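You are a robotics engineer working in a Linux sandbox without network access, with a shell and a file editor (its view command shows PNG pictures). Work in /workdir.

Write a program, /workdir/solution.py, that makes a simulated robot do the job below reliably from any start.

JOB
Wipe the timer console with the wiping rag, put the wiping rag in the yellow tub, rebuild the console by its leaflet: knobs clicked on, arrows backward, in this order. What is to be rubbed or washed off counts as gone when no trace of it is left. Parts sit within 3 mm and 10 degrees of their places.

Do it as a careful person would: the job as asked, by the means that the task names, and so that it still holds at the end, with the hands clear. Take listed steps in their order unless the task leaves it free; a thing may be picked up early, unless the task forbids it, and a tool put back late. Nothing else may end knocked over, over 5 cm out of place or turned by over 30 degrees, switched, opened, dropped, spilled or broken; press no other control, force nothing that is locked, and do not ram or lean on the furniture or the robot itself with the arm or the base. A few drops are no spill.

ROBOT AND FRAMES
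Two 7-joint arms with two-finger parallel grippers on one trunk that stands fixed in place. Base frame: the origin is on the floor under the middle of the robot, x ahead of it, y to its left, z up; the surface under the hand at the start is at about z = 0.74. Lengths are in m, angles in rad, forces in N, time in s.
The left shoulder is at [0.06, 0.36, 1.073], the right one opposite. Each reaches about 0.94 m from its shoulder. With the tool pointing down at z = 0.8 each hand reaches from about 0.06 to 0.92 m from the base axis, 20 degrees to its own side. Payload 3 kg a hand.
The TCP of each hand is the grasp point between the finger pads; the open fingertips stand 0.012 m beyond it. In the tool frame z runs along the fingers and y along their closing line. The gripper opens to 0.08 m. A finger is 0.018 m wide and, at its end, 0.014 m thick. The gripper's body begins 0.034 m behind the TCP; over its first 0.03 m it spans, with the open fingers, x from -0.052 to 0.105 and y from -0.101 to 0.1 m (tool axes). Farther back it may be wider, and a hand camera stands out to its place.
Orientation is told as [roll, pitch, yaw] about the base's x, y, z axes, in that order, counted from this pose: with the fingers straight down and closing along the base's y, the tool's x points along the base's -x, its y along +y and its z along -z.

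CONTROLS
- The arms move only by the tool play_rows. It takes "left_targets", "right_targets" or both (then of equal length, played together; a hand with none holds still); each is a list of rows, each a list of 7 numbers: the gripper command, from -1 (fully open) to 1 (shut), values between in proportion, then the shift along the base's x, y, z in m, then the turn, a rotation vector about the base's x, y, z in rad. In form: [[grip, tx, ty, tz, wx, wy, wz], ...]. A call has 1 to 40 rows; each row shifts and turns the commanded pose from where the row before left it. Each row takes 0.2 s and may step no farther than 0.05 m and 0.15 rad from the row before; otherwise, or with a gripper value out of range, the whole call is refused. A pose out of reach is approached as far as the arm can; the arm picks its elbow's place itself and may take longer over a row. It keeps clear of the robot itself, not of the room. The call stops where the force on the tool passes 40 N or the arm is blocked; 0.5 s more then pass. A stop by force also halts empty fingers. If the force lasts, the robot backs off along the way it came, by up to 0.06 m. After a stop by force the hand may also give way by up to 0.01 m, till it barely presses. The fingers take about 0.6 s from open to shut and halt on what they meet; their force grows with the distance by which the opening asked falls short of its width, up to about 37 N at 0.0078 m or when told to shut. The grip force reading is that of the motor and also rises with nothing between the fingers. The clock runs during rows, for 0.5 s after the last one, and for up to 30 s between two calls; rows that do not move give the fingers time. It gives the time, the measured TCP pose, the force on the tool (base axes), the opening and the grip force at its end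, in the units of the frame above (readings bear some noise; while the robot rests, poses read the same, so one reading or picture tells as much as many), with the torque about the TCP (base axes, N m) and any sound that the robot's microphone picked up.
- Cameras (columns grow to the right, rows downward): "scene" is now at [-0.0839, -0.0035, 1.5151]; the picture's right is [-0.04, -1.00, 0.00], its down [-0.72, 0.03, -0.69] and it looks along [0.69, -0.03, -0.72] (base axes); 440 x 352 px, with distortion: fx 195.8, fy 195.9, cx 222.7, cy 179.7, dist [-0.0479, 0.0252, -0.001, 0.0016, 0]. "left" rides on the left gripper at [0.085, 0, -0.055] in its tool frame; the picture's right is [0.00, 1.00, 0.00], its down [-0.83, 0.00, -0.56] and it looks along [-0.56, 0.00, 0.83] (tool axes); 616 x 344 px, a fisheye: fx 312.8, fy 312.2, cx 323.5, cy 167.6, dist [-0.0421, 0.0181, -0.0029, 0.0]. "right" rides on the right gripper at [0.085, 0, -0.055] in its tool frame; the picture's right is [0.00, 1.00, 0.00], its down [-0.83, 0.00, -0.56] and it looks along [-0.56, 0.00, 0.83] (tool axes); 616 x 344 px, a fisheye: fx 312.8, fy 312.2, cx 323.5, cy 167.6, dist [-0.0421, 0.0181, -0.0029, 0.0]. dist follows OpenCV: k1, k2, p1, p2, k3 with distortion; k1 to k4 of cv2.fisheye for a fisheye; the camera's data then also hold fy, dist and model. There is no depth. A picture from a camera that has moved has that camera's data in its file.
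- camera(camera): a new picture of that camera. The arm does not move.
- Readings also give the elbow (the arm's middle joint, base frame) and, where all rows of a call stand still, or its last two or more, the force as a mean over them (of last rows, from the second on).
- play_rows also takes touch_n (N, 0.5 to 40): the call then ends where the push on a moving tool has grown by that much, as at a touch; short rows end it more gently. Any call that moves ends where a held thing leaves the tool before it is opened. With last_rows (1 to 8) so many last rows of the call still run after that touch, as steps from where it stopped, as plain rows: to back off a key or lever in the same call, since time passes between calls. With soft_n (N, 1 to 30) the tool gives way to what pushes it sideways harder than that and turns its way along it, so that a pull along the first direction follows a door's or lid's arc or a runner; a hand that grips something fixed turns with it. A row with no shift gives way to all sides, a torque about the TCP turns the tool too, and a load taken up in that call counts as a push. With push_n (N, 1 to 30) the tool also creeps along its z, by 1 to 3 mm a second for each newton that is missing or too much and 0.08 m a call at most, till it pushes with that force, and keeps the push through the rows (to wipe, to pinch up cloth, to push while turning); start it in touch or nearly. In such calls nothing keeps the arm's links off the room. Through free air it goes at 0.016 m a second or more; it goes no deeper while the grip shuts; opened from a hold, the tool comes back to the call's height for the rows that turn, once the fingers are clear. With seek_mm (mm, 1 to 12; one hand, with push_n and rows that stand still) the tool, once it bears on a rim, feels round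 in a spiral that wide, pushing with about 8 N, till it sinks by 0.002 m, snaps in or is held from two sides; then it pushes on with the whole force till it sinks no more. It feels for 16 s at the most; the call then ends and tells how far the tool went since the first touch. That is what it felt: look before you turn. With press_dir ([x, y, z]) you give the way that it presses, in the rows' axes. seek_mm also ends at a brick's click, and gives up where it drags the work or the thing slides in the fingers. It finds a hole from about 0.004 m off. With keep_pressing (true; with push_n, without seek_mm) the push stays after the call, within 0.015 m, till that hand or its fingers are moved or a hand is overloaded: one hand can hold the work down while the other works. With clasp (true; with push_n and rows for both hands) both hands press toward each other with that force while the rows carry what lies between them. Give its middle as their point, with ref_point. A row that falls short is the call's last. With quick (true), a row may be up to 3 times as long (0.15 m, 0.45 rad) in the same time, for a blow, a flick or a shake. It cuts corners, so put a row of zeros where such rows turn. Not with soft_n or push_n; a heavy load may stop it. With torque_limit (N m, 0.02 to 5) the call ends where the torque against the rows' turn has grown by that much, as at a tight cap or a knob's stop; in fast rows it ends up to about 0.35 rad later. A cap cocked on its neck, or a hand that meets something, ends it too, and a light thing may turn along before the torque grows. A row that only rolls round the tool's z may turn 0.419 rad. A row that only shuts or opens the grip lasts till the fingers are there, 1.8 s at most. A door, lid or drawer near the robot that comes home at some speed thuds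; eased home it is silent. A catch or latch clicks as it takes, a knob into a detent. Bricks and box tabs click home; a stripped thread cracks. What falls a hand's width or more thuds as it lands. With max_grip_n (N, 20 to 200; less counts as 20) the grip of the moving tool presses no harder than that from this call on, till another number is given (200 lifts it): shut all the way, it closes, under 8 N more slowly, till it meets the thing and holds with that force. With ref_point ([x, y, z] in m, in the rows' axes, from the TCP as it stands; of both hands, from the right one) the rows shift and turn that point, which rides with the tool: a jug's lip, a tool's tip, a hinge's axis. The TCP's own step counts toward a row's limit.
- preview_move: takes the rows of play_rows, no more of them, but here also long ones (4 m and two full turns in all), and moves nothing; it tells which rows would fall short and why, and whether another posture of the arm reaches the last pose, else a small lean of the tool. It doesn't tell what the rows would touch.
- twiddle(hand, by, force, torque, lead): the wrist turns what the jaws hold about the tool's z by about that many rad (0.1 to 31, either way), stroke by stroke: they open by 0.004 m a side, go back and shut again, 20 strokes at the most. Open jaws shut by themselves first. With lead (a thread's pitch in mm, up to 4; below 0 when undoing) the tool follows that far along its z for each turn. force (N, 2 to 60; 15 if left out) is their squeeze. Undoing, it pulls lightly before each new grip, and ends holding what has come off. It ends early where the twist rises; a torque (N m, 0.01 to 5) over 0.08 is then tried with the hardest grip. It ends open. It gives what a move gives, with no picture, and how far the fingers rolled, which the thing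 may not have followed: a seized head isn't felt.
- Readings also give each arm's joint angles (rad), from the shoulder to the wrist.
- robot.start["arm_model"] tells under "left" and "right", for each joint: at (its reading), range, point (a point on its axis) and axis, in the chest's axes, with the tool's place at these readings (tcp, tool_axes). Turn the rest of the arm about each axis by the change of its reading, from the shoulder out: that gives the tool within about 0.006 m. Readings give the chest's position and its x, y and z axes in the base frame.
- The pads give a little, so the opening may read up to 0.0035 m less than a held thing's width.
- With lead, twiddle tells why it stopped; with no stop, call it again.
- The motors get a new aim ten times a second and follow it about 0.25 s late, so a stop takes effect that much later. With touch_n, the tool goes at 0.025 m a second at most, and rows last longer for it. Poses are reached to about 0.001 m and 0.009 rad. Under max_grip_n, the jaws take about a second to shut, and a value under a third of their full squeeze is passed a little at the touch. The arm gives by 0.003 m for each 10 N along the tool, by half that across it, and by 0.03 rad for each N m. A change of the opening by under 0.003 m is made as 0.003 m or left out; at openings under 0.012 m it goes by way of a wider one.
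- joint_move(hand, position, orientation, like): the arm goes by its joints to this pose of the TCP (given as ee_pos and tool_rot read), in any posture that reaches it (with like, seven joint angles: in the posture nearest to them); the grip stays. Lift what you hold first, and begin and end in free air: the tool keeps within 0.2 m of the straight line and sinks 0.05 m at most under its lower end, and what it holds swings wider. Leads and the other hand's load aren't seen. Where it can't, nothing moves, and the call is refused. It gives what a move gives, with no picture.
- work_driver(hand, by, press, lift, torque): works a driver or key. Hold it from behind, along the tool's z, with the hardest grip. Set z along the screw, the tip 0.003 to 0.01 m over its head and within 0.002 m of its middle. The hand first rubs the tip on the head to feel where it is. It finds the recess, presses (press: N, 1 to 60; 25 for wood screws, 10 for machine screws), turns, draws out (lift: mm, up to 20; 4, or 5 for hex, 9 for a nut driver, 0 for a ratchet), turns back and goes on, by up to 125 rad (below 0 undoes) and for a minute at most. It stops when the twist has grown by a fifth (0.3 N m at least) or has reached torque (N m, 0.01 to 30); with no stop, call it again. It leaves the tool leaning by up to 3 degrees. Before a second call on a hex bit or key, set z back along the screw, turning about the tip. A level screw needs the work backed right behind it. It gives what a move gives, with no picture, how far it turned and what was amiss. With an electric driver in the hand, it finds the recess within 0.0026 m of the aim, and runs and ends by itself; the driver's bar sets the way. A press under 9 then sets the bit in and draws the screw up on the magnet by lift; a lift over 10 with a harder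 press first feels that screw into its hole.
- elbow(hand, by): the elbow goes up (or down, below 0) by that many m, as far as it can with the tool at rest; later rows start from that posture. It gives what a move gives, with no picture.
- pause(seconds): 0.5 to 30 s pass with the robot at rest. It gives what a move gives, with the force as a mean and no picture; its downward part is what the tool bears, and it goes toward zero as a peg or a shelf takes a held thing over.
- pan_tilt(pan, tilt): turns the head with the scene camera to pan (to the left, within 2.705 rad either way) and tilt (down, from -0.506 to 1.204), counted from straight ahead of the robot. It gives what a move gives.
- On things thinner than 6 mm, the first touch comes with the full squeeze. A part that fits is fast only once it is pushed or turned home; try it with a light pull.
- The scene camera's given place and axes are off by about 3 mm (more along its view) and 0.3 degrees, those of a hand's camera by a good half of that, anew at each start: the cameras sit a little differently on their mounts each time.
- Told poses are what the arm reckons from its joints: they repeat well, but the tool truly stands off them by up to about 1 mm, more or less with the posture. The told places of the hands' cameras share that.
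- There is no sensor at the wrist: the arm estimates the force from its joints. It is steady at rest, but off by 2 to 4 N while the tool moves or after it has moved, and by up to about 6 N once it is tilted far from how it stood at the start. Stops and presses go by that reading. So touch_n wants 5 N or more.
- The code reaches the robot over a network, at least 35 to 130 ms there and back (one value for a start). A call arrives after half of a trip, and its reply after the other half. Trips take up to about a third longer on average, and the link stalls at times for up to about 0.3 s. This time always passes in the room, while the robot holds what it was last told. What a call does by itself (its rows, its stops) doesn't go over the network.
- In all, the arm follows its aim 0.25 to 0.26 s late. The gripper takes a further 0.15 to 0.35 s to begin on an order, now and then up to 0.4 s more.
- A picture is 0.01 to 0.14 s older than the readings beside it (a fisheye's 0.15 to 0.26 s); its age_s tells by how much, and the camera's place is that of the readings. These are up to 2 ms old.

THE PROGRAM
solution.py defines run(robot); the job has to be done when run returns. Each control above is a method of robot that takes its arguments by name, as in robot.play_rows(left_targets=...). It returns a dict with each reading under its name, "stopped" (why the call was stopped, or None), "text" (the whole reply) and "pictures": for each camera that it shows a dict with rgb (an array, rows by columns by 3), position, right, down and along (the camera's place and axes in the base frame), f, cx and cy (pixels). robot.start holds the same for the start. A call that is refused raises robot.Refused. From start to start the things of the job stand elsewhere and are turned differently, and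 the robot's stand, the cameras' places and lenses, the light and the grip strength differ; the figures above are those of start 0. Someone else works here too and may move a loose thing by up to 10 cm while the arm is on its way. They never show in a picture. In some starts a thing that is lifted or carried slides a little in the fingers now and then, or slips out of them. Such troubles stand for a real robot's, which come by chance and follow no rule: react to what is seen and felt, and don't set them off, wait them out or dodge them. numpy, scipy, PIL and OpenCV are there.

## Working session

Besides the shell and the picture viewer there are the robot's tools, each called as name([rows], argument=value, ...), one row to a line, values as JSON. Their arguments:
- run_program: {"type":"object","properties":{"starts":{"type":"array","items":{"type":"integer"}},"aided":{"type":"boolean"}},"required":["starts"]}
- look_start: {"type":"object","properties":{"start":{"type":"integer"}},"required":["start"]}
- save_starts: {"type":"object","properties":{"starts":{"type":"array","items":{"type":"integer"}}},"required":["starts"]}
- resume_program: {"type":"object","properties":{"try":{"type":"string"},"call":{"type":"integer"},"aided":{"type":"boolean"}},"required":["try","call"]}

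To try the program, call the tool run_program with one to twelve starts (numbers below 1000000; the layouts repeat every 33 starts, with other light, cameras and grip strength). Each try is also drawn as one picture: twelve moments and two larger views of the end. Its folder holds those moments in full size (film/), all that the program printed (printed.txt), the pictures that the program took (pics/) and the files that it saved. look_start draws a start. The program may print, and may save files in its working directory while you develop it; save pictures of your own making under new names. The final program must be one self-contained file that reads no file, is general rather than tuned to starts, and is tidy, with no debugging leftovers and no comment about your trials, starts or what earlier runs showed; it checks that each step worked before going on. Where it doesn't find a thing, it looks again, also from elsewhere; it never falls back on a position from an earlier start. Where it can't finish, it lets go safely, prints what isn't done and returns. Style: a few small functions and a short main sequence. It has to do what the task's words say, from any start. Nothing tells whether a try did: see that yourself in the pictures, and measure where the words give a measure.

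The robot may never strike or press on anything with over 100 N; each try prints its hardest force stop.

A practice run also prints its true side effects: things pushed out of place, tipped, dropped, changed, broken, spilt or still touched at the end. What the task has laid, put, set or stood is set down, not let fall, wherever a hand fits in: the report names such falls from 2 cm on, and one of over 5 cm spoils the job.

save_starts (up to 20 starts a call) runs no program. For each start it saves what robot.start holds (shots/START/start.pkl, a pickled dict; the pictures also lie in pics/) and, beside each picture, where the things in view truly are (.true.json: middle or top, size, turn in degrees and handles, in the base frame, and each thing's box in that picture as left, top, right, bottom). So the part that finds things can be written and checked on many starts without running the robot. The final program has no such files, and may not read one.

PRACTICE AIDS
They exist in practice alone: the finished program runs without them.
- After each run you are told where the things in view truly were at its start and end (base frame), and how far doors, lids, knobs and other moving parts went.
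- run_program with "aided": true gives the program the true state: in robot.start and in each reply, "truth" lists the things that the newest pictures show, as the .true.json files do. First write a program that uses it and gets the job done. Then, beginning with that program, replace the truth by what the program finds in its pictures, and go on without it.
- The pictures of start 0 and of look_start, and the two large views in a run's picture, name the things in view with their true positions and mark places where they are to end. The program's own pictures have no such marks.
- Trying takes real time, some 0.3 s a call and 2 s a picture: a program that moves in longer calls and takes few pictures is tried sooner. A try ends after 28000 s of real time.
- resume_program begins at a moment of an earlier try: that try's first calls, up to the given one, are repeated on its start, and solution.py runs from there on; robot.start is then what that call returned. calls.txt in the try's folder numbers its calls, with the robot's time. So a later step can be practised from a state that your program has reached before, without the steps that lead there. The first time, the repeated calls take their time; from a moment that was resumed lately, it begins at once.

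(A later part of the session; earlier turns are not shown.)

View /workdir/v/p.png

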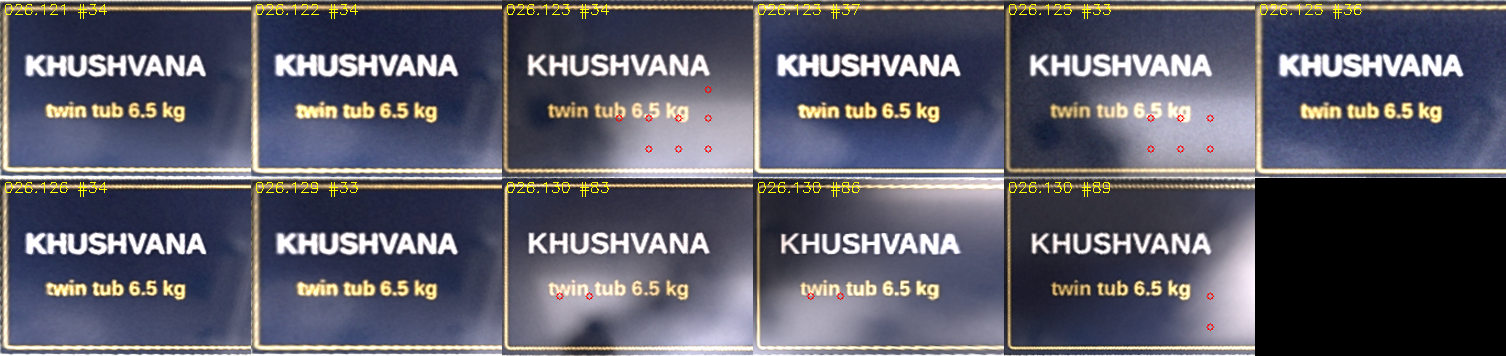

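```bash
cd /workdir && wc -l src/*.py && cat src/10_base.py src/20_view.py src/30_shapes.py
```

```text
   89 src/10_base.py
   80 src/20_view.py
  162 src/30_shapes.py
   82 src/40_heights.py
  260 src/50_scene.py
  167 src/60_arm.py
   64 src/70_bench.py
  157 src/80_wipe.py
  201 src/85_parts.py
   45 src/90_run.py
 1307 total
"""Wipe the timer console, put the rag in the tub, then fit the three dials and the three knobs.

Poses are 4 x 4 matrices in the base frame. The frame of a part or of the console has z up
and y toward its back, which is where the arrows have to point.
"""
import itertools

import cv2
import numpy as np
from scipy.spatial.transform import Rotation

TABLE, BOARD, FACE = 0.740, 0.752, 0.792        # heights of the table, the board, the console's face
BOSSES = {"red": (0.125, 0.006), "green": (0.040, 0.006), "blue": (-0.045, 0.006)}
NAMES = {"rag": "rag", "knob": "knob", **{colour: colour + " dial" for colour in BOSSES}}
NOZZLE = (0.198, 0.006)
OPEN_END = (-0.214, -0.088, 0.045)              # the console's flat, dusty end: x from, x to, half width
SHOULDER = np.array([0.06, 0.36, 1.073])        # the left one
DOWN = np.diag([-1.0, 1.0, -1.0])               # the tool's axes with the fingers straight down
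UP = np.array([0.0, 0.0, 1.0])
RANDOM = np.random.default_rng(0)


class Failed(Exception):
    """A step that cannot be finished."""


# ---------------------------------------------------------------- geometry

def pose(position, axes=np.eye(3)):
    """Poses from positions and axes, of any leading shape."""
    position = np.asarray(position, float)
    out = np.zeros(np.broadcast_shapes(position.shape[:-1], axes.shape[:-2]) + (4, 4))
    out[..., :3, :3], out[..., :3, 3], out[..., 3, 3] = axes, position, 1
    return out


def turn(vector):
    vector = np.asarray(vector, float)
    return Rotation.from_rotvec(vector.reshape(-1, 3)).as_matrix().reshape(vector.shape + (3,))


def yawed(angle):
    return turn(np.multiply.outer(angle, UP))


def raised(poses, by):
    return pose(poses[..., :3, 3] + np.multiply.outer(by, UP), poses[..., :3, :3])


def place(poses, points):
    """Points given in the frames of poses, in the frame that the poses are given in."""
    return np.asarray(points) @ np.swapaxes(poses[..., :3, :3], -1, -2) + poses[..., None, :3, 3]


def angle(a, b):
    return np.arccos(np.clip(np.sum(a * b, -1), -1, 1))


def between(a, b):
    """The least rotations that take the directions a to b."""
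    return turn(np.cross(a, b) / np.sinc(angle(a, b) / np.pi)[..., None])


def levelled(frame):
    return pose(frame[:3, 3], between(frame[:3, 2], UP) @ frame[:3, :3])


def wrap(a):
    return (a + np.pi) % (2 * np.pi) - np.pi


def lattice(*axes):
    return np.array(list(itertools.product(*axes)))


def circle(radius, count=48):
    a = np.linspace(0, 2 * np.pi, count, endpoint=False)
    return radius * np.stack([np.cos(a), np.sin(a)], 1)


def rectangle(x, y):
    return np.array([[x, -y], [x, y], [-x, y], [-x, -y]])


def at_height(points, z):
    points = np.asarray(points, float)
    return np.concatenate([points, np.broadcast_to(z, points.shape[:-1])[..., None]], -1)


# ---------------------------------------------------------------- pictures

TINTS = {"red": (-25, 13, 0.38, 1), "wood": (22, 37, 0.3, 0.62), "yellow": (38, 62, 0.45, 1),
         "green": (105, 160, 0.28, 1), "teal": (170, 200, 0.35, 1), "rag": (203, 220, 0.33, 0.64),
         "blue": (214, 234, 0.53, 1), "grey": (-30, 330, 0, 0.13)}      # hue from, to; saturation from, to


def blur(image, sigma):
    return cv2.GaussianBlur(image, (0, 0), sigma)


def sample(image, pixels):
    """The image's values at pixels (column, row) of any leading shape."""
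    flat = np.asarray(pixels, np.float32).reshape(-1, 2)
    padded = np.zeros((len(flat) // 1024 + 1, 1024, 2), np.float32)
    padded.reshape(-1, 2)[:len(flat)] = flat
    values = cv2.remap(image, padded, None, cv2.INTER_LINEAR, borderMode=cv2.BORDER_REPLICATE)
    return values.reshape(-1, *image.shape[2:])[:len(flat)].reshape(pixels.shape[:-1] + image.shape[2:])


def balanced(rgb):
    """The picture with its colour cast taken out, judged by its bright, nearly grey pixels."""
    image = rgb.astype(np.float32) / 255
    for tolerance in (0.3, 0.15):
        top, bottom = image.max(2), image.min(2)
        grey = (bottom > (1 - tolerance) * top) & (top > 0.2) & (rgb.max(2) < 250)
        if grey.any():
            cast = np.median(image[grey] / image[grey].mean(1, keepdims=True), 0)
            image = image / cast
    return image


class View:
    """A picture of a hand's fisheye camera, with the tool's pose and opening at that moment."""

    def __init__(self, picture, tool, opening):
        self.eye, self.tool = np.array(picture["position"], float), tool
        self.axes = Rotation.from_matrix(np.stack([picture[k] for k in ("right", "down", "along")], 1)).as_matrix()
        self.focal = np.float32([picture["f"], picture["fy"]])
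        self.centre = np.float32([picture["cx"], picture["cy"]])
        self.lens = np.float32(picture["dist"])
        self.image = balanced(picture["rgb"])
        r, g, b = np.moveaxis(self.image, 2, 0)
        top, bottom = self.image.max(2), self.image.min(2)
        level = blur(top, 5 / max(self.eye[2] - BOARD, 0.14)) + 0.05
        self.layers = {"red": (r - g) / level, "green": (g - r) / level, "blue": (b - r) / level,
                       "yellow": (2 * g - r - b) / level, "light": (r + g) / 2 / level,
                       "white": (1.5 * bottom - 0.5 * top) / level}
        self.layers["ivory"] = self.layers["white"] + 5 * np.clip(blur(r - g, 1.5) / level, -0.06, 0.06)
        hue, saturation, _ = np.moveaxis(cv2.cvtColor(blur(self.image, 0.7), cv2.COLOR_RGB2HSV), 2, 0)
        self.tints = {name: np.float32(((hue - low) % 360 <= high - low) & (pale <= saturation) & (saturation <= deep)
                                       & (top > 0.07)) for name, (low, high, pale, deep) in TINTS.items()}
        self.free = np.pad(np.ones(np.subtract(top.shape, 6), np.float32), 3)
        for side in (-1, 1):
            joints = [(0.013, 0, 0.015), (-0.008, 0, 0.018), (-0.03, 0.012, 0.03), (-0.045, 0.012, 0.06)]
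            for ends in zip(joints, joints[1:]):
                box = [(x, side * (opening / 2 + y), z) for z, *ys in ends for y in ys for x in (-0.011, 0.011)]
                self.hide(place(tool, box))

    def hide(self, points):
        """Leave out the part of the picture that these points span."""
        cv2.fillConvexPoly(self.free, cv2.convexHull(np.int32(self.project(points))), 0)

    def pixels(self, local):
        x, y, z = np.moveaxis(np.asarray(local, np.float32), -1, 0)
        radius = np.sqrt(x * x + y * y) + np.float32(1e-9)
        theta = np.arctan2(radius, z)
        square, k = theta * theta, self.lens
        scale = theta / radius * (1 + square * (k[0] + square * (k[1] + square * (k[2] + square * k[3]))))
        return np.stack([x * scale * self.focal[0] + self.centre[0], y * scale * self.focal[1] + self.centre[1]], -1)

    def project(self, points):
        return self.pixels((points - self.eye) @ self.axes)

    def shows(self, points):
        """1 for points that are within the picture and not hidden."""
        ahead = (points - self.eye) @ self.axes[:, 2] > 0.4 * np.linalg.norm(points - self.eye, axis=-1)
        return ahead * sample(self.free, self.project(points))


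# ---------------------------------------------------------------- shapes, and fitting them to pictures

def outline(corners, frame, layer, step=0.0025, weight=1.0):
    """Samples along a flat outline, rows of point, inward direction, normal and weight.

    The inner side of an anticlockwise outline is the one that is stronger in the layer.
    """
    corners = np.asarray(corners, float)
    sides = np.roll(corners, -1, 0) - corners
    ends = np.cumsum(np.linalg.norm(sides, axis=1))
    count = round(ends[-1] / step)
    along = (np.arange(count) + 0.5) * ends[-1] / count
    side = np.searchsorted(ends, along)
    tangent = sides[side] / np.linalg.norm(sides[side], axis=1, keepdims=True)
    points = corners[side] + sides[side] - tangent * (ends[side] - along)[:, None]
    inward = at_height(tangent[:, ::-1] * [-1, 1], 0) @ frame[:3, :3].T
    return layer, np.c_[place(frame, at_height(points, 0)), inward, np.tile([*frame[:3, 2], weight], (count, 1))]


def wall(radius, low, high, layer, count):
    """Samples along both edges of a cylinder's wall."""
    out = at_height(circle(1, count), 0)
    return layer, np.concatenate([np.c_[radius * out + z * UP, np.tile(way * UP, (count, 1)), out, np.ones(count)]
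                                  for z, way in ((low, 1), (high, -1))])


def level(z, flipped=False):
    return pose([0, 0, z], DOWN if flipped else np.eye(3))


ROUNDED = 0.982     # the parts' rounded edges make them look this much smaller


class Shape:
    """A thing's edges. least is the score from which it counts as seen; solid tells which points are inside it."""

    def __init__(self, outlines, least, solid=None, body=np.zeros((0, 3))):
        self.layers = np.concatenate([[layer] * len(rows) for layer, rows in outlines])
        rows = np.concatenate([rows for _, rows in outlines])
        self.points, self.inward, self.normals, self.weights = rows[:, :3], rows[:, 3:6], rows[:, 6:9], rows[:, 9]
        self.least, self.solid, self.body, self.base = least, solid, body, body * [0.7, 0.7, 1]

    def visible(self, view, poses):
        sight = np.einsum("kji,kj->ki", poses[:, :3, :3], view.eye - poses[:, :3, 3])[:, None] - self.points
        sight /= np.linalg.norm(sight, axis=-1, keepdims=True)
        weight = self.weights * np.clip(np.sum(sight * self.normals, -1) / 0.3, 0, 1)
        if self.solid:
            start = self.points + 0.0006 * self.inward + 0.0005 * self.normals
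            for distance in (0.001, 0.003, 0.006, 0.009, 0.013, 0.018):
                weight *= ~self.solid(*np.moveaxis(start + distance * sight, -1, 0))
        return weight / self.weights.sum() * view.shows(place(poses, self.points))

    def match(self, view, poses, trials, spread):
        """How well the picture steps across the edges, for the trials that belong to each of the poses."""
        weight = self.visible(view, poses)
        reach = spread / view.focal[0] * np.linalg.norm(place(poses[0], self.points) - view.eye, axis=1, keepdims=True)
        local = (np.linalg.inv(pose(view.eye, view.axes)) @ trials).astype(np.float32)
        total, edge = 0, self.points * (ROUNDED if self.solid else 1)
        for layer in set(self.layers):
            use = (self.layers == layer) & weight.any(0)
            image = blur(view.layers[layer], 0.5 * spread)
            inner, outer = (sample(image, view.pixels(place(local, np.float32(edge + way * reach * self.inward)[use])))
                            for way in (1, -1))
            step = np.maximum(inner - outer, 0)
            total = total + np.einsum("ktn,kn->kt", step / (step + 0.2) - 0.12, weight[:, use])
        return total


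def fit(shape, view, poses, shift, twist, stages, axes=np.eye(3), penalty=None):
    """The best of the poses after a local search, and its score.

    shift and twist are the search's first spreads along and about the axes. Each stage
    gives the pixels across which an edge is compared, the poses kept and the rounds of search.
    """
    def rate(trials):
        return shape.match(view, poses, trials, spread) - (penalty(trials) if penalty else 0)

    def moved(start, steps):
        return pose(start[..., :3, 3] + steps[..., :3], turn(steps[..., 3:]) @ start[..., :3, :3])

    poses, spread = np.reshape(poses, (-1, 4, 4)), stages[0][0]
    first = np.kron(np.eye(2), axes) * np.r_[np.broadcast_to(shift, 3), np.broadcast_to(twist, 3)]
    first = first @ first.T + 1e-14 * np.eye(6)
    nudges = np.r_[np.zeros((1, 3)), at_height(circle(1.2, 6), 0)] * np.sqrt(first.diagonal()[:3])
    trials = pose(poses[:, None, :3, 3] + nudges, poses[:, None, :3, :3])
    poses, cover = trials[np.arange(len(poses)), rate(trials).argmax(1)], np.tile(first, (len(poses), 1, 1))
    for spread, keep, rounds in stages:
        best = np.argsort(-rate(poses[:, None])[:, 0])[:keep]
        poses, cover = poses[best], cover[best] + 0.01 * first
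        for _ in range(rounds):
            steps = RANDOM.normal(size=(len(poses), 100, 6)) @ np.swapaxes(np.linalg.cholesky(cover), 1, 2)
            steps *= np.linspace(0.3, 1.2, 100)[:, None]
            elite = np.take_along_axis(steps, np.argsort(-rate(moved(poses[:, None], steps)))[:, :10, None], 1)
            cover = 0.5 * cover + np.swapaxes(elite, 1, 2) @ elite / 10
            poses = moved(poses, elite.mean(1))
    scores = rate(poses[:, None])[:, 0]
    return poses[scores.argmax()], scores.max()


def d_shape(radius, flat):
    return np.minimum(circle(radius), [1, flat])


def dial_shape(colour):
    """A ring of 54 by 9 mm round its middle, with a flat in the hole and a white mark, both at the back."""
    faces = [outline(edge, level(z, z < 0), colour, 0.004) for z in (0.0045, -0.0045)
             for edge in (circle(0.027), d_shape(0.0105, 0.007)[::-1])]
    mark = outline([(0, 0.0175), (-0.0047, 0.025), (0.0047, 0.025)], level(0.0045), colour, 0.002, 2)
    return Shape([*faces, mark, wall(0.027, -0.0045, 0.0045, colour, 36)], 0.08,
                 lambda x, y, z: (abs(z) < 0.0045) & (abs(np.hypot(x, y) - 0.019) < 0.008),
                 np.concatenate([at_height(circle(0.027, 16), z) for z in (-0.0045, 0.0045)]))


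def knob_shape():
    """A disc of 32 mm with a hole below and a fin of 12 by 30 mm above, which bears the arrow."""
    half, long, foot, top = 0.0056, 0.0148, -0.0055, 0.011
    edges = [outline(circle(0.016), level(foot), "ivory"), outline(circle(0.016), level(-top, True), "ivory"),
             outline(circle(0.0033)[::-1], level(-top, True), "ivory", 0.002), wall(0.016, -top, foot, "ivory", 32),
             outline(rectangle(half, long), level(top), "ivory"),
             outline([(0.004, 0.0003), (-0.004, 0.0003), (0, 0.0134)], level(top), "ivory", 0.002, 1.5)]
    for quarter, (out, wide) in enumerate([(long, half), (half, long)] * 2):
        frame = pose([0, 0, 0], yawed(quarter * np.pi / 2)) @ pose([0, -out, (foot + top) / 2], turn([np.pi / 2, 0, 0]))
        edges.append(outline(rectangle(wide, (top - foot) / 2), frame, "ivory", 0.003))
    return Shape(edges, 0.045, lambda x, y, z: (abs(z) < top) & np.where(z < foot, np.hypot(x, y) < 0.016,
                                                                  (abs(x) < half) & (abs(y) < long)),
                 np.concatenate([at_height(circle(0.016, 12), -top), at_height(circle(0.016, 12), foot),
                                 at_height(rectangle(half, long), top)]))


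def console_shape(dials=()):
    """The console's face, with its light rim, its gold line and the bosses, or the dials that are on them."""
    edges = [outline(rectangle(0.224, 0.054)[::-1], level(0), "light", 0.008),
             outline(rectangle(0.21975, 0.04975), level(0), "light", 0.008),
             outline(rectangle(0.21825, 0.04825)[::-1], level(0), "light", 0.008)]
    edges += [outline((circle(0.027) if colour in dials else d_shape(0.01, 0.0065)) + spot, level(0.009), colour, 0.003, 2)
              for colour, spot in BOSSES.items()]
    return Shape(edges, 0.1)


def tub_shape():
    """The tub's silhouette: its rim where a wall is seen from inside, else that wall's foot."""
    edges = [outline(rectangle(0.084, 0.089), level(z), "yellow", 0.008) for z in (0, -0.055)]
    for (_, rows), way in zip(edges, (1, -1)):
        rows[:, 6:9] = way * 4 * rows[:, 3:6]
    return Shape(edges, 0.12)


def attitudes(tilts, spins, headings):
    return Rotation.from_euler("ZYZ", lattice(np.arange(0, 360, 360 / headings), tilts, spins), degrees=True).as_matrix()


STANDING = np.concatenate([attitudes([0], [0], 36), attitudes([18, 34], range(0, 360, 15), 10)])
LYING = np.concatenate([attitudes([92], [90, 270], 36), attitudes([122], [0, 180], 36), attitudes([180], [0], 36),
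                        attitudes([70, 105, 155], range(0, 360, 45), 12)])
RESTING = np.array([UP, -UP, (0, 1, -0.02), (0, -1, -0.02), (0.848, 0, -0.53), (-0.848, 0, -0.53)])    # up, for a knob at rest
LEAFLET_SLOPE = np.radians(54)
SHAPES = {"knob": knob_shape(), **{colour: dial_shape(colour) for colour in BOSSES},
          "tub": tub_shape(),
          "leaflet": Shape([outline(rectangle(0.21, 0.16) + [0, 0.16], pose([0, 0, 0], turn([LEAFLET_SLOPE, 0, 0])),
                                    "white", 0.008)], 0.03)}
```

```bash
cd /workdir && cat src/40_heights.py src/50_scene.py
```

```text
# ---------------------------------------------------------------- the table as a height map

class Heights:
    """The height of whatever stands on the table, in cells of 2 mm."""
    CELL, CORNER, SHAPE = 0.002, np.array([0.2, -0.95]), (450, 850)
    XY = CORNER + CELL * np.moveaxis(np.indices(SHAPE), 0, -1)

    def __init__(self, z=TABLE):
        self.z = np.full(self.SHAPE, z, np.float32)

    @classmethod
    def cells(cls, points):
        index = np.rint((np.asarray(points)[..., :2] - cls.CORNER) / cls.CELL).astype(int)
        return np.clip(index[..., 0], 0, cls.SHAPE[0] - 1), np.clip(index[..., 1], 0, cls.SHAPE[1] - 1)

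    @classmethod
    def footprint(cls, points):
        hull = cv2.convexHull(np.stack(cls.cells(points)[::-1], -1).astype(np.int32))
        return cv2.fillConvexPoly(np.zeros(cls.SHAPE, np.uint8), hull, 1) > 0

    def add(self, where, z):
        self.z = np.where(where, np.maximum(self.z, z), self.z).astype(np.float32)

    def add_block(self, points):
        self.add(self.footprint(points), points[:, 2].max())

    def at(self, points):
        return self.z[self.cells(points)]

    def lift(self, poses, points, floor=TABLE):
        """How far each pose has to rise for its points to be clear; below zero where there is room."""
        placed = place(poses, points)
        return (np.maximum(self.at(placed), floor) - placed[..., 2]).max(-1)


class Overhead:
    """Pictures laid onto the height map, each cell from the views that look down on it most steeply."""

    def __init__(self, views, heights, above=0.0):
        points = at_height(Heights.XY, heights.z + above).astype(np.float32)
        self.views, self.pixels, self.weights = views, [view.project(points) for view in views], []
        for view in views:
            sight = np.float32(view.eye) - points
            weight = view.shows(points) * (sight[..., 2] / np.linalg.norm(sight, axis=-1)) ** 10
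            for rise in (0.01, 0.025, 0.04):
                weight *= heights.at(points + rise * sight / np.maximum(sight[..., 2:], 0.01)) < points[..., 2] + rise
            self.weights.append(np.float32(weight))
        self.seen = sum(self.weights) > 0.002

    def __call__(self, picture_of):
        total = sum(weight * cv2.remap(picture_of(view), pixels, None, cv2.INTER_LINEAR)
                    for view, pixels, weight in zip(self.views, self.pixels, self.weights))
        return self.seen * total / (sum(self.weights) + 1e-9)

    def tint(self, name):
        return self(lambda view: view.tints[name])


def disc(radius):
    return cv2.getStructuringElement(cv2.MORPH_ELLIPSE, (2 * round(radius / Heights.CELL) + 1,) * 2)


def opened(image, radius):
    return cv2.morphologyEx(np.float32(image), cv2.MORPH_OPEN, disc(radius))


def depth_within(mask):
    return Heights.CELL * cv2.distanceTransform(np.uint8(mask), cv2.DIST_L2, 5)


def largest(mask):
    _, labels, stats, _ = cv2.connectedComponentsWithStats(np.uint8(mask))
    return labels == 1 + stats[1:, cv2.CC_STAT_AREA].argmax() if len(stats) > 1 else labels > 0


def peaks(image, least, most=6):
    """The places of a map's highest peaks, the highest first."""
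    image = np.float32(image + 1e-4 * RANDOM.random(image.shape))
    tops = (image == cv2.dilate(image, disc(0.024))) & (image > least)
    return list(Heights.XY[tops][np.argsort(-image[tops])[:most]])


# ---------------------------------------------------------------- finding things

def best_fit(shape, views, seeds, shift, twist, spread=1.2):
    """The pose of a large thing from the view that shows it best, or None."""
    if not len(seeds):
        return None
    found, score = max((fit(shape, view, seeds, shift, twist, ((5, 6, 4), (2.5, 2, 5), (spread, 1, 15)))
                        for view in views), key=lambda result: result[1])
    return found if score > shape.least else None


def find_console(views, dials):
    """From its red and its blue boss, then by its edges."""
    overhead = Overhead(views, Heights(FACE + 0.008))
    reds, blues = (peaks(blur(overhead.tint(colour), 8 if colour in dials else 4), 0.15) for colour in ("red", "blue"))
    seeds = [pose([*red, FACE], yawed(np.arctan2(*(red - blue)[::-1]))) @ pose(-at_height(BOSSES["red"], 0))
             for red in reds for blue in blues if abs(np.linalg.norm(red - blue) - 0.17) < 0.02]
    return best_fit(console_shape(dials), views, seeds, 0.003, (0.02, 0.02, 0.015))


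def rested(console, board):
    """The console set onto the board. It can be aslant only where it hangs far over the board's edge."""
    on_board = Heights.footprint(board)
    if depth_within(on_board)[Heights.cells(console[:3, 3])] > 0.025 or angle(console[:3, 2], UP) < 0.035:
        console = levelled(console)
    underside = place(console, lattice(np.linspace(-0.22, 0.22, 45), np.linspace(-0.05, 0.05, 11), [BOARD - FACE]))
    return raised(console, (np.where(on_board[Heights.cells(underside)], BOARD, TABLE - 0.003) - underside[:, 2]).max())


def find_tub(views):
    ring = disc(0.084) - np.pad(disc(0.064), 10)
    spots = peaks(cv2.filter2D(Overhead(views, Heights(TABLE + 0.04)).tint("yellow"), -1, ring / ring.sum()), 0.25, 8)
    seeds = [pose([*spot, TABLE + 0.055], yawed(yaw)) for spot in spots for yaw in np.arange(0, np.pi, 0.1)]
    return best_fit(SHAPES["tub"], views, seeds, (0.008, 0.008, 0), (0, 0, 0.04), 2.5)


def find_board(views):
    """The corners of the wooden board."""
    wood = Overhead(views, Heights(BOARD)).tint("wood") > 0.6
    wood = largest(cv2.morphologyEx(opened(wood, 0.004), cv2.MORPH_CLOSE, disc(0.02)))
    if wood.sum() * Heights.CELL ** 2 < 0.03:
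        return None
    return at_height(cv2.boxPoints(cv2.minAreaRect(np.float32(Heights.XY[wood]))), BOARD)


def find_leaflet(views, board):
    """The middle of the leaflet's foot, which stands behind the board."""
    back = board[np.argsort(board[:, 0])[2:], :2].mean(0)
    grid = lattice(np.arange(0, 0.15, 0.01), np.arange(-0.1, 0.1, 0.015), np.radians([-96, -90, -84]))
    seeds = pose(at_height(back + grid[:, :2], TABLE), yawed(grid[:, 2]))
    return best_fit(SHAPES["leaflet"], views, seeds, (0.004, 0.006, 0), (0, 0, 0.02))


def find_rag(views, heights):
    """The cells that the rag covers."""
    rag = largest(opened(blur(Overhead(views, heights, 0.012).tint("rag"), 2) > 0.45, 0.006))
    return rag if rag.sum() * Heights.CELL ** 2 > 0.002 else None


def rag_clings(view):
    """Whether the rag hangs from one of the open fingers."""
    below = np.array([place(view.tool, lattice((-0.005, 0.005), side * np.linspace(0.03, 0.044, 4), (0.005, 0.015, 0.025)))
                      for side in (-1, 1)])
    return sample(view.tints["rag"], view.project(below)).mean(1).max() > 0.3


def newest(found, known):
    return known if found is None else found


class Scene:
    """What stands where, as last seen."""

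    def __init__(self):
        self.console = self.tub = self.board = self.leaflet = self.rag = self.bare = None
        self.fixed, self.clothes = Heights(), Heights()
        self.spots, self.dials, self.knobs = {}, [], []     # loose parts; the bosses that have their dial, their knob

    def survey(self, views):
        """Take in pictures of the whole table. Tells whether the large things are all known."""
        self.console = newest(find_console(views, self.dials), self.console)
        self.tub, self.board = newest(find_tub(views), self.tub), newest(find_board(views), self.board)
        if self.board is not None:
            self.leaflet = newest(find_leaflet(views, self.board), self.leaflet)
        if any(thing is None for thing in (self.console, self.tub, self.board, self.leaflet)):
            return False
        self.console, self.fixed, self.clothes = rested(self.console, self.board), Heights(), Heights()
        self.fixed.add_block(self.board)
        across, behind = np.moveaxis((Heights.XY - self.leaflet[:2, 3]) @ self.leaflet[:2, :2], -1, 0)
        self.fixed.add((abs(across) < 0.215) & (abs(behind - 0.1) < 0.103),
                       TABLE + np.maximum(behind + 0.003, 0.01) * np.tan(LEAFLET_SLOPE))
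        for view in views:
            self.hide_knobs(view)
        heights = self.heights()
        overhead = Overhead(views, heights, 0.008)
        cloth = opened((overhead.tint("yellow") + overhead.tint("teal") > 0.5) & ~self.over_tub(0.012), 0.008)
        inside = depth_within(cv2.morphologyEx(cloth, cv2.MORPH_CLOSE, disc(0.012)))
        self.clothes.add(inside > 0, TABLE + np.minimum(0.01 + 1.8 * inside, 0.11))
        self.bare = (blur(overhead.tint("grey"), 2) > 0.6) & (heights.z < TABLE + 0.002)
        self.spots = {kind: self.find_spots(kind, overhead) for kind in (*BOSSES, "knob")}
        self.rag = find_rag(views, heights)
        return True

    def over_tub(self, margin):
        return Heights.footprint(place(self.tub, at_height(rectangle(0.085 + margin, 0.09 + margin), 0)))

    def over_console(self, margin):
        return Heights.footprint(place(self.console, at_height(rectangle(0.23 + margin, 0.06 + margin), 0)))

    def seat(self, kind, boss):
        """Where a part belongs."""
        return self.console @ pose([*BOSSES[boss], 0.020 if kind == "knob" else 0.0045])

    def heights(self):
        """The height map of the rigid things that stay where they are."""
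        heights = Heights()
        heights.z = self.fixed.z
        if self.tub is not None:
            heights.add(self.over_tub(0) & ~self.over_tub(-0.012), self.tub[2, 3])
        if self.console is not None:
            face = self.console[2, 3] - (Heights.XY - self.console[:2, 3]) @ self.console[:2, 2]
            heights.add(self.over_console(0), face)
            bumps = [(NOZZLE, 0.014, 0.026)]
            for boss, spot in BOSSES.items():
                bumps += [(spot, 0.027 if boss in self.dials else 0.01, 0.009),
                          (spot, 0.016, 0.031) if boss in self.knobs else (spot, 0.003, 0.019)]
            for spot, radius, top in bumps:
                heights.add_block(place(self.console, at_height(circle(radius) + spot, top)))
        return heights

    def obstacles(self, but=None, clothes=True):
        """The height map that a hand has to clear, with the loose parts, save one at the place but."""
        heights = self.heights()
        heights.add(clothes, self.clothes.z)
        if self.console is not None:
            heights.add(self.over_console(0.012), BOARD + 0.014)
        for kind, spots in self.spots.items():
            loose, radius = (3 - len(self.knobs), 0.018) if kind == "knob" else (kind not in self.dials, 0.027)
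            for spot in spots[:loose]:
                if but is None or np.linalg.norm(spot[:2] - but[:2]) > 0.025:
                    heights.add_block(spot + at_height(circle(radius), 0.02 if kind == "knob" else 0.01))
        heights.z = cv2.dilate(heights.z, disc(0.004))
        return heights

    def note(self, kind, spot):
        """The part that is being fetched is at this place."""
        others = [other for other in self.spots[kind] if np.linalg.norm(other[:2] - spot[:2]) > 0.025]
        self.spots[kind][:] = [spot, *others[len(others) == len(self.spots[kind]):]]

    def free_place(self):
        """The middle of the widest patch of bare table near the robot."""
        room = np.minimum(depth_within(self.bare & (self.obstacles().z < TABLE + 0.002)), 0.11)
        room -= 0.1 * np.linalg.norm(Heights.XY - [0.46, -0.1], axis=-1)
        room -= 0.5 * np.maximum(0.38 - np.linalg.norm(abs(Heights.XY) - SHOULDER[:2], axis=-1), 0)
        return at_height(Heights.XY[np.unravel_index(room.argmax(), room.shape)], TABLE)

    def find_spots(self, kind, overhead):
        """Places where there may be a knob, or the dial of that colour, the likeliest first."""
        rim = self.over_console(0.005) & ~self.over_console(-0.014)
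        usable = overhead.seen & (self.fixed.z < BOARD + 0.001) & (self.clothes.z < TABLE + 0.02) & ~rim
        if kind == "knob":
            white = usable * overhead(lambda view: view.layers["white"])
            around = cv2.dilate(blur(white, 2.5), disc(0.03) - np.pad(disc(0.028), 1))
            strength = blur(blur(white, 3) - np.maximum(around, 0.6), 1.5) + 0.04
            strength[self.over_console(0)] *= 0.5
        else:
            strength = cv2.filter2D(usable * overhead.tint(kind), -1, disc(0.028) / disc(0.028).sum()) - 0.15
        heights, in_reach = self.heights(), abs(Heights.XY[..., 0] - 0.63) < 0.35
        return [at_height(spot, heights.at(spot) + 0.008) for spot in peaks(strength * in_reach, 0.06)]

    def hide_knobs(self, view):
        """Keep the knobs that are on from passing for loose ones."""
        for boss in self.knobs:
            body = place(self.seat("knob", boss), 1.3 * SHAPES["knob"].body)
            if view.shows(body).any():
                view.hide(body)

    def locate(self, kind, view, near, before=None):
        """The pose of the part that rests at or near a place, from a close view, or None. before is its last pose."""
        shape, heights = SHAPES[kind], self.heights()

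        def unsupported(trials):
            gap = np.maximum(heights.lift(trials, shape.base), TABLE - place(trials, shape.body)[..., 2].min(-1))
            tipping = angle(trials[..., 2:3, :3], RESTING).min(-1) * (kind == "knob")
            return 2 * np.maximum(abs(gap) - 0.002, 0) + 0.15 * np.minimum(tipping, 0.12)

        self.hide_knobs(view)
        spots = sorted(self.find_spots(kind, Overhead([view], heights, 0.008)), key=lambda spot: np.linalg.norm(spot - near))
        spots = [spot for spot in spots if np.linalg.norm(spot - near) < 0.14]
        if not spots or np.linalg.norm((spots[0] - near)[:2]) > 0.008:
            spots.insert(1, near)
        best, most = None, shape.least
        if before is not None:
            found, score = fit(shape, view, before, 0.002, 0.04, ((3, 1, 5), (2, 1, 5), (1.2, 1, 12)), penalty=unsupported)
            best, most = (found, score + 0.012) if score > most else (best, most)
        for spot, (axes, kept) in itertools.product(spots[:3], ((STANDING, 30), (LYING, 100))):
            seeds = raised(pose(spot, axes), heights.lift(pose(spot, axes), shape.base))
            found, score = fit(shape, view, seeds, 0.004, 0.1, ((5, kept, 3), (3, kept // 3, 5), (2, kept // 10, 6), (1.2, 2, 14)),
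                               penalty=unsupported)
            score -= 0.06 * (kind == "knob" and found[2, 3] > FACE)      # white lettering is somewhat like a knob
            if score > most:
                best, most = found, score
            if most > shape.least + 0.065:
                break
        return None if best is None else settled(best, shape, heights, view.eye)

    def sight_tub(self, view):
        """Follow the tub, should it have been moved."""
        shifts = at_height(lattice(*[np.linspace(-0.1, 0.1, 15)] * 2), 0)
        found, score = fit(SHAPES["tub"], view, pose(self.tub[:3, 3] + shifts, self.tub[:3, :3]), (0.006, 0.006, 0), (0, 0, 0.06),
                           ((7, 30, 4), (4, 6, 5), (2.5, 1, 10)),
                           penalty=lambda trials: 0.015 * (np.linalg.norm((trials - self.tub)[..., :3, 3], axis=-1) > 0.012))
        self.tub = found if score > 0.025 else self.tub

    def sight_console(self, view):
        """Take the console's place anew from a close view. Its known height tells how the camera sits along its view."""
        shape = console_shape(self.dials)
        seeds = self.console @ pose(at_height(lattice(*[(-0.008, 0, 0.008)] * 2), 0))
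        found, score = fit(shape, view, seeds, 0.003, (0, 0, 0.015), ((10, 4, 4), (5, 2, 4), (2, 1, 6), (1.2, 1, 10)))
        if score < 0.03:
            raise Failed("the console is not where it was")
        error = (found - self.console)[2, 3] * view.axes[:, 2] / view.axes[2, 2]
        self.console, view.eye = pose(found[:3, 3] - error, found[:3, :3]), view.eye - error


def settled(part, shape, heights, eye):
    """The part moved along the line of sight till it rests on what is under it; if it is about level, it is set level."""
    if angle(part[:3, 2], UP) < 0.15:
        part = levelled(part)
    body, sight = place(part, shape.body), part[:3, 3] - eye
    gap = min(heights.at(body) - body[:, 2].min(), key=abs)
    return pose(part[:3, 3] + (abs(gap) < 0.007) * gap * sight / sight[2], part[:3, :3])


def in_hand(kind, view, held):
    """The pose of the held part in the tool's frame. It is as given, unless it has slid in the fingers."""
    expected, is_dial = view.tool @ held, kind != "knob"
    loose = is_dial or abs(held[1, 1]) > 0.7        # only a fin that is held by its sides cannot spin

    def unlikely(trials):
        turned = np.arccos(np.minimum(abs((np.linalg.inv(expected) @ trials)[..., [0, 2], [0, 2]]), 1)).sum(-1)
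        shifted = np.linalg.norm((trials - expected)[..., :3, 3] @ view.tool[:3, [0, 2]], axis=-1)
        return 0.03 * turned + (0.5 if is_dial else 2) * np.minimum(shifted, 0.004)

    slips = lattice((-0.004, 0, 0.004), [0], (-0.003, 0, 0.003, 0.006), (-0.16, 0, 0.16) if is_dial else [0], (-0.16, 0, 0.16), [0])
    spins = yawed(lattice((-0.12, 0, 0.12) if loose else [0], [0] if is_dial else (0, np.pi)).sum(1))
    seeds = view.tool @ pose(held[:3, 3] + slips[:, :3], turn(slips[:, 3:]) @ held[:3, :3] @ spins[:, None])
    found, score = fit(SHAPES[kind], view, seeds, 0.002, (0.04 * is_dial, 0.04, 0.04 * loose),
                       ((7, 16, 4), (4, 6, 5), (2.5, 3, 6), (2, 1, 12)), view.tool[:3, :3], unlikely)
    return np.linalg.inv(view.tool) @ found if score > -0.02 else held


def find_dust(view, console):
    """Which patches of the console's open end look warmer than its clean, bluish face."""
    first, last, half = OPEN_END
    patches = lattice(np.linspace(first + 0.009, last - 0.009, 7), np.linspace(0.009 - half, half - 0.009, 5))
    points = place(console, at_height(patches[:, None] + lattice(*[np.linspace(-0.0065, 0.0065, 11)] * 2), 0))
    red, _, blue = np.moveaxis(sample(blur(view.image, 1.2), view.project(points)), -1, 0)
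    warmth = np.percentile((red - blue) / (red + blue + 0.05), 15, axis=1)
    return (warmth > 0.4 * min(np.median(warmth), -0.02)) | (view.shows(points).min(1) < 0.5)
```

```bash
cd /workdir && cat src/60_arm.py src/70_bench.py
```

```text
# ---------------------------------------------------------------- arms

CAMERA, SIGHT = np.array([0.085, 0, -0.055]), np.array([-0.56, 0, 0.83])    # in the tool's frame
HANGING_RAG = at_height(circle(0.05, 8), 0.17)


def hand_points(opening):
    """Points on the fingers and on the rest of the hand, in the tool's frame."""
    fingers = [(x, side * (opening / 2 + y), z) for side in (-1, 1) for x in (-0.009, 0, 0.009)
               for y, z in ((0, 0.012), (0.007, 0.012), (0.014, 0.012), (0.014, 0), (0.02, -0.015), (0.027, -0.03))]
    return np.array(fingers), np.concatenate([
        lattice(np.linspace(-0.024, 0.024, 4), np.linspace(-0.102, 0.102, 13), [-0.034]),
        lattice((-0.03, 0.03), np.linspace(-0.102, 0.102, 7), (-0.06, -0.11)),
        lattice((-0.052, -0.038), (-0.016, 0, 0.016), (-0.044, -0.08)),
        lattice((0.076, 0.094, 0.112), (-0.015, 0, 0.015), (-0.047, -0.08)),
        at_height(circle(0.093, 12), -0.12), at_height(circle(0.11, 12), -0.2)])


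def tool_axes(yaw, pitch=0.0, roll=0.0):
    """Tool axes: pitch leans the tool about its closing line, the camera going up; roll tilts that line."""
    angles = np.stack(np.broadcast_arrays(yaw, roll, pitch), -1).astype(float)
    return Rotation.from_euler("ZXY", angles.reshape(-1, 3)).as_matrix().reshape(angles.shape + (3,)) @ DOWN


def tool_choices(yaw_step, pitches, rolls=(0,)):
    return tool_axes(*np.radians(lattice(np.arange(0, 360, yaw_step), pitches, rolls)).T)


def lean_of(poses):
    return angle(poses[..., :3, 2], -UP)


def unless(allowed):
    """A cost that rules out what is not allowed."""
    return np.where(allowed, 0, np.inf)


class Arm:
    def __init__(self, robot, name):
        self.robot, self.name, self.side = robot, name, 1 if name == "left" else -1
        self.shoulder = SHOULDER * [1, self.side, 1]
        self.rest = pose([0.33, 0.48 * self.side, 1.1], DOWN)
        self.reading, self.opening, self.snaps = robot.start, 0.08, 0
        self.holds, self.held = None, np.eye(4)     # the kind of thing in the hand, and its pose in the tool's frame

    @property
    def pose(self):
        axes = Rotation.from_euler("xyz", self.reading[self.name + "_tool_rot"]).as_matrix() @ DOWN
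        return pose(self.reading[self.name + "_ee_pos"], axes)

    @property
    def width(self):
        return self.reading[self.name + "_grip_width"]

    def split(self, poses):
        """The tool's lean as a rotation vector, its yaw within the wrist's range, and the wrist's turn."""
        axis = np.cross(poses[..., :3, 2], UP)
        lean = axis / np.sinc(lean_of(poses) / np.pi)[..., None]
        level = turn(-lean) @ poses[..., :3, :3] @ DOWN
        out = poses[..., :3, 3] - 0.2 * poses[..., :3, 2] - self.shoulder
        middle = np.arctan2(out[..., 1], out[..., 0]) - self.side * np.pi / 4
        wrist = wrap(np.arctan2(level[..., 1, 0], level[..., 0, 0]) - middle)
        return lean, middle + wrist, wrist

    def strain(self, poses):
        """Zero for easy poses, rising toward the limits of the arm, infinite beyond them."""
        z = poses[..., :3, 2]
        out = poses[..., :3, 3] - 0.207 * z - self.shoulder
        along = np.sum(out * z, -1)
        stretch = np.hypot(along, np.sqrt(np.sum(out ** 2, -1) - along ** 2) - 0.088)
        near = np.maximum.reduce([(stretch - 0.68) / 0.035, (0.38 - stretch) / 0.11,
                                  (np.abs(self.split(poses)[2]) - 2.3) / 0.4, 0 * stretch])
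        return np.where(near < 1, near ** 2, np.inf)

    def line(self, start, goal, step=0.045):
        """Poses from start to goal, one for each row, turning the way that the wrist allows."""
        (lean0, yaw0, _), (lean1, yaw1, _) = self.split(start), self.split(goal)
        shift = goal[:3, 3] - start[:3, 3]
        count = np.ceil(max(np.linalg.norm(shift) / step, (abs(yaw1 - yaw0) + np.linalg.norm(lean1 - lean0)) / 0.14))
        t = np.arange(1, count + 1) / max(count, 1)
        axes = turn(lean0 + np.outer(t, lean1 - lean0)) @ yawed(yaw0 + t * (yaw1 - yaw0)) @ DOWN
        return list(pose(start[:3, 3] + np.outer(t, shift), axes))

    def rows(self, path):
        path = [self.pose, *path]
        return [[1 - self.opening / 0.04, *(b[:3, 3] - a[:3, 3]).tolist(),
                 *Rotation.from_matrix(b[:3, :3] @ a[:3, :3].T).as_rotvec().tolist()] for a, b in zip(path, path[1:])]

    def follow(self, path, **options):
        """Play a path of poses. Gives the reason why it stopped, or None."""
        rows = self.rows(path)
        for first in range(0, len(rows), 40):
            self.reading = self.robot.play_rows(**{self.name + "_targets": rows[first:first + 40]}, **options)
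            self.snaps += sum(line.startswith("heard") and "snap" in line for line in self.reading["text"].splitlines())
            if self.reading["stopped"]:
                return self.reading["stopped"]
        return None

    def glide(self, goal, step=0.045, **options):
        return self.follow(self.line(self.pose, goal, step) + [goal], **options)

    def stay(self, rows, **options):
        return self.follow([self.pose] * rows, **options)

    def jaws(self, opening):
        self.opening = opening
        self.stay(3)

    def grip(self, kind, held, least, most):
        """Shut the jaws on a thing whose width is within these bounds."""
        self.jaws(0.0)
        if not least < self.width < most:
            raise Failed(f"the jaws missed the {NAMES[kind]}")
        self.holds, self.held = kind, held

    def release(self):
        """Open the jaws a little and draw the hand up."""
        self.jaws(np.clip(self.width + 0.014, 0.05 if self.holds == "rag" else 0.03, 0.08))
        self.holds = None
        self.glide(raised(self.pose, 0.05), 0.02)
        self.jaws(0.08)

    def lower(self, goal, touch=8):
        """Go to goal slowly, or till the hand touches something. Tells by how much it stays above goal."""
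        self.glide(goal, 0.005, touch_n=touch)
        self.check_hold()
        return self.pose[2, 3] - goal[2, 3]

    def is_fast(self):
        """Ease off, then lift what the hand holds a little. Tells whether it resists."""
        self.stay(4)
        start = self.pose
        stopped = self.glide(raised(start, 0.008), 0.002, touch_n=5)
        return bool(stopped) and self.pose[2, 3] < start[2, 3] + 0.004

    def check_hold(self):
        if self.holds and self.width < (0.001 if self.holds == "rag" else 0.006):
            raise Failed(f"the {NAMES[self.holds]} slipped out of the hand")

    def route(self, goal, heights):
        """Up, across and down to goal, as low as the height map allows."""
        start, points = self.pose, np.concatenate(hand_points(max(self.opening, self.width)))
        if self.holds:
            points = np.r_[points, HANGING_RAG if self.holds == "rag" else place(self.held, SHAPES[self.holds].body)]
        across = np.array([start] + self.line(start, goal, 0.01))
        level = (across[:, 2, 3] + heights.lift(across, points, floor=BOARD + 0.02)).max() + 0.015
        corners = [start, *(raised(end, max(0.0, level - end[2, 3])) for end in (start, goal)), goal]
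        return [p for a, b in zip(corners, corners[1:]) for p in self.line(a, b)] + [goal]

    def can_follow(self, path):
        rows = self.rows(path[::-(len(path) // 40 + 1)][::-1])
        return "every row is in reach" in self.robot.preview_move(**{self.name + "_targets": rows})["text"]

    def distance(self, poses):
        """How far poses are from the tool's, counting 0.1 m for a radian."""
        turned = np.arccos(np.clip((np.einsum("...ij,ij", poses[..., :3, :3], self.pose[:3, :3]) - 1) / 2, -1, 1))
        return np.linalg.norm(poses[..., :3, 3] - self.pose[:3, 3], axis=-1) + 0.1 * turned

    def travel(self, goal, heights):
        if self.distance(goal) > 0.003:
            stopped = self.follow(self.route(goal, heights))
            self.check_hold()
            if stopped or self.distance(goal) > 0.01:
                raise Failed(f"the {self.name} hand did not get to its place")

    def look(self):
        return View(self.robot.camera(camera=self.name)["pictures"][self.name], self.pose, self.width)


class Bench:
    """The two arms, and what they know of the table."""
    LOOKOUTS = {"right": [(0.48, -0.2), (0.69, -0.45), (0.67, -0.15)], "left": [(0.68, 0.2), (0.5, 0.32)]}

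    def __init__(self, robot):
        self.scene, self.arms = Scene(), [Arm(robot, name) for name in self.LOOKOUTS]
        self.variety, self.amiss = 0, []

    def other(self, arm):
        return self.arms[arm is self.arms[0]]

    def park(self, arm):
        if not arm.holds:
            arm.travel(arm.rest, self.scene.obstacles())

    def go(self, arm, goal):
        self.park(self.other(arm))
        arm.travel(goal, self.scene.obstacles())

    def survey(self):
        """Look over the whole table, each time from somewhat different places."""
        for _ in range(3):
            views = []
            for arm in sorted(self.arms, key=lambda arm: -arm.distance(arm.rest)):
                for lookout in self.LOOKOUTS[arm.name]:
                    x, y, yaw = self.variety * RANDOM.uniform(-1, 1, 3) * [0.02, 0.04, 0.2]
                    self.go(arm, pose([lookout[0] + x, lookout[1] + y, 1.12], tool_axes(yaw, 0.25)))
                    views.append(arm.look())
            self.variety = 1
            if self.scene.survey(views):
                return
        raise Failed("the console, its board, its leaflet and the tub are not all to be seen")

    def choose(self, poses, costs, above=0.0, arms=None):
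        """The arm and the index of the cheapest pose that it can come down to from above."""
        arms = arms or self.arms
        costs = np.array([cost + 0.3 * np.maximum(arm.strain(poses), arm.strain(raised(poses, above)))
                          + 0.3 * np.minimum(arm.distance(poses), 0.6) + 0.03 * abs(arm.split(poses)[2])
                          for arm, cost in zip(arms, np.broadcast_to(costs, (len(arms), len(poses))))])
        for _ in range(10):
            which, index = np.unravel_index(costs.argmin(), costs.shape)
            if costs[which, index] == np.inf:
                break
            arm, goal = arms[which], poses[index]
            self.park(self.other(arm))
            if arm.can_follow(arm.route(raised(goal, above), self.scene.obstacles()) + [goal]):
                return arm, index
            costs[which, np.einsum("kij,ij->k", poses[:, :3, :3], goal[:3, :3]) > 2.9] = np.inf
        raise Failed("no arm gets there")

    def inspect(self, point, distance, unlike=()):
        """A picture of a point from about that distance: steeply from above, but from another side than those views."""
        axes = np.tile(tool_choices(15, range(-30, 36, 10), range(-30, 31, 15)), (2, 1, 1))
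        farther = np.repeat([0, 0.06], len(axes) // 2)
        poses = pose(point - axes @ CAMERA - (distance + farther)[:, None] * (axes @ SIGHT), axes)
        room = -self.scene.obstacles().lift(poses, np.concatenate(hand_points(0.08)))
        costs = angle(axes @ SIGHT, -UP) + lean_of(poses) + 5 * farther + unless(room > 0.02)
        for view in unlike:
            costs += 4 * np.maximum(0.55 - angle(axes @ SIGHT, view.axes[:, 2]), 0)
        arm, index = self.choose(poses, costs + 0.15 * RANDOM.random(len(poses)), arms=[a for a in self.arms if not a.holds])
        self.go(arm, poses[index])
        return arm.look()
```

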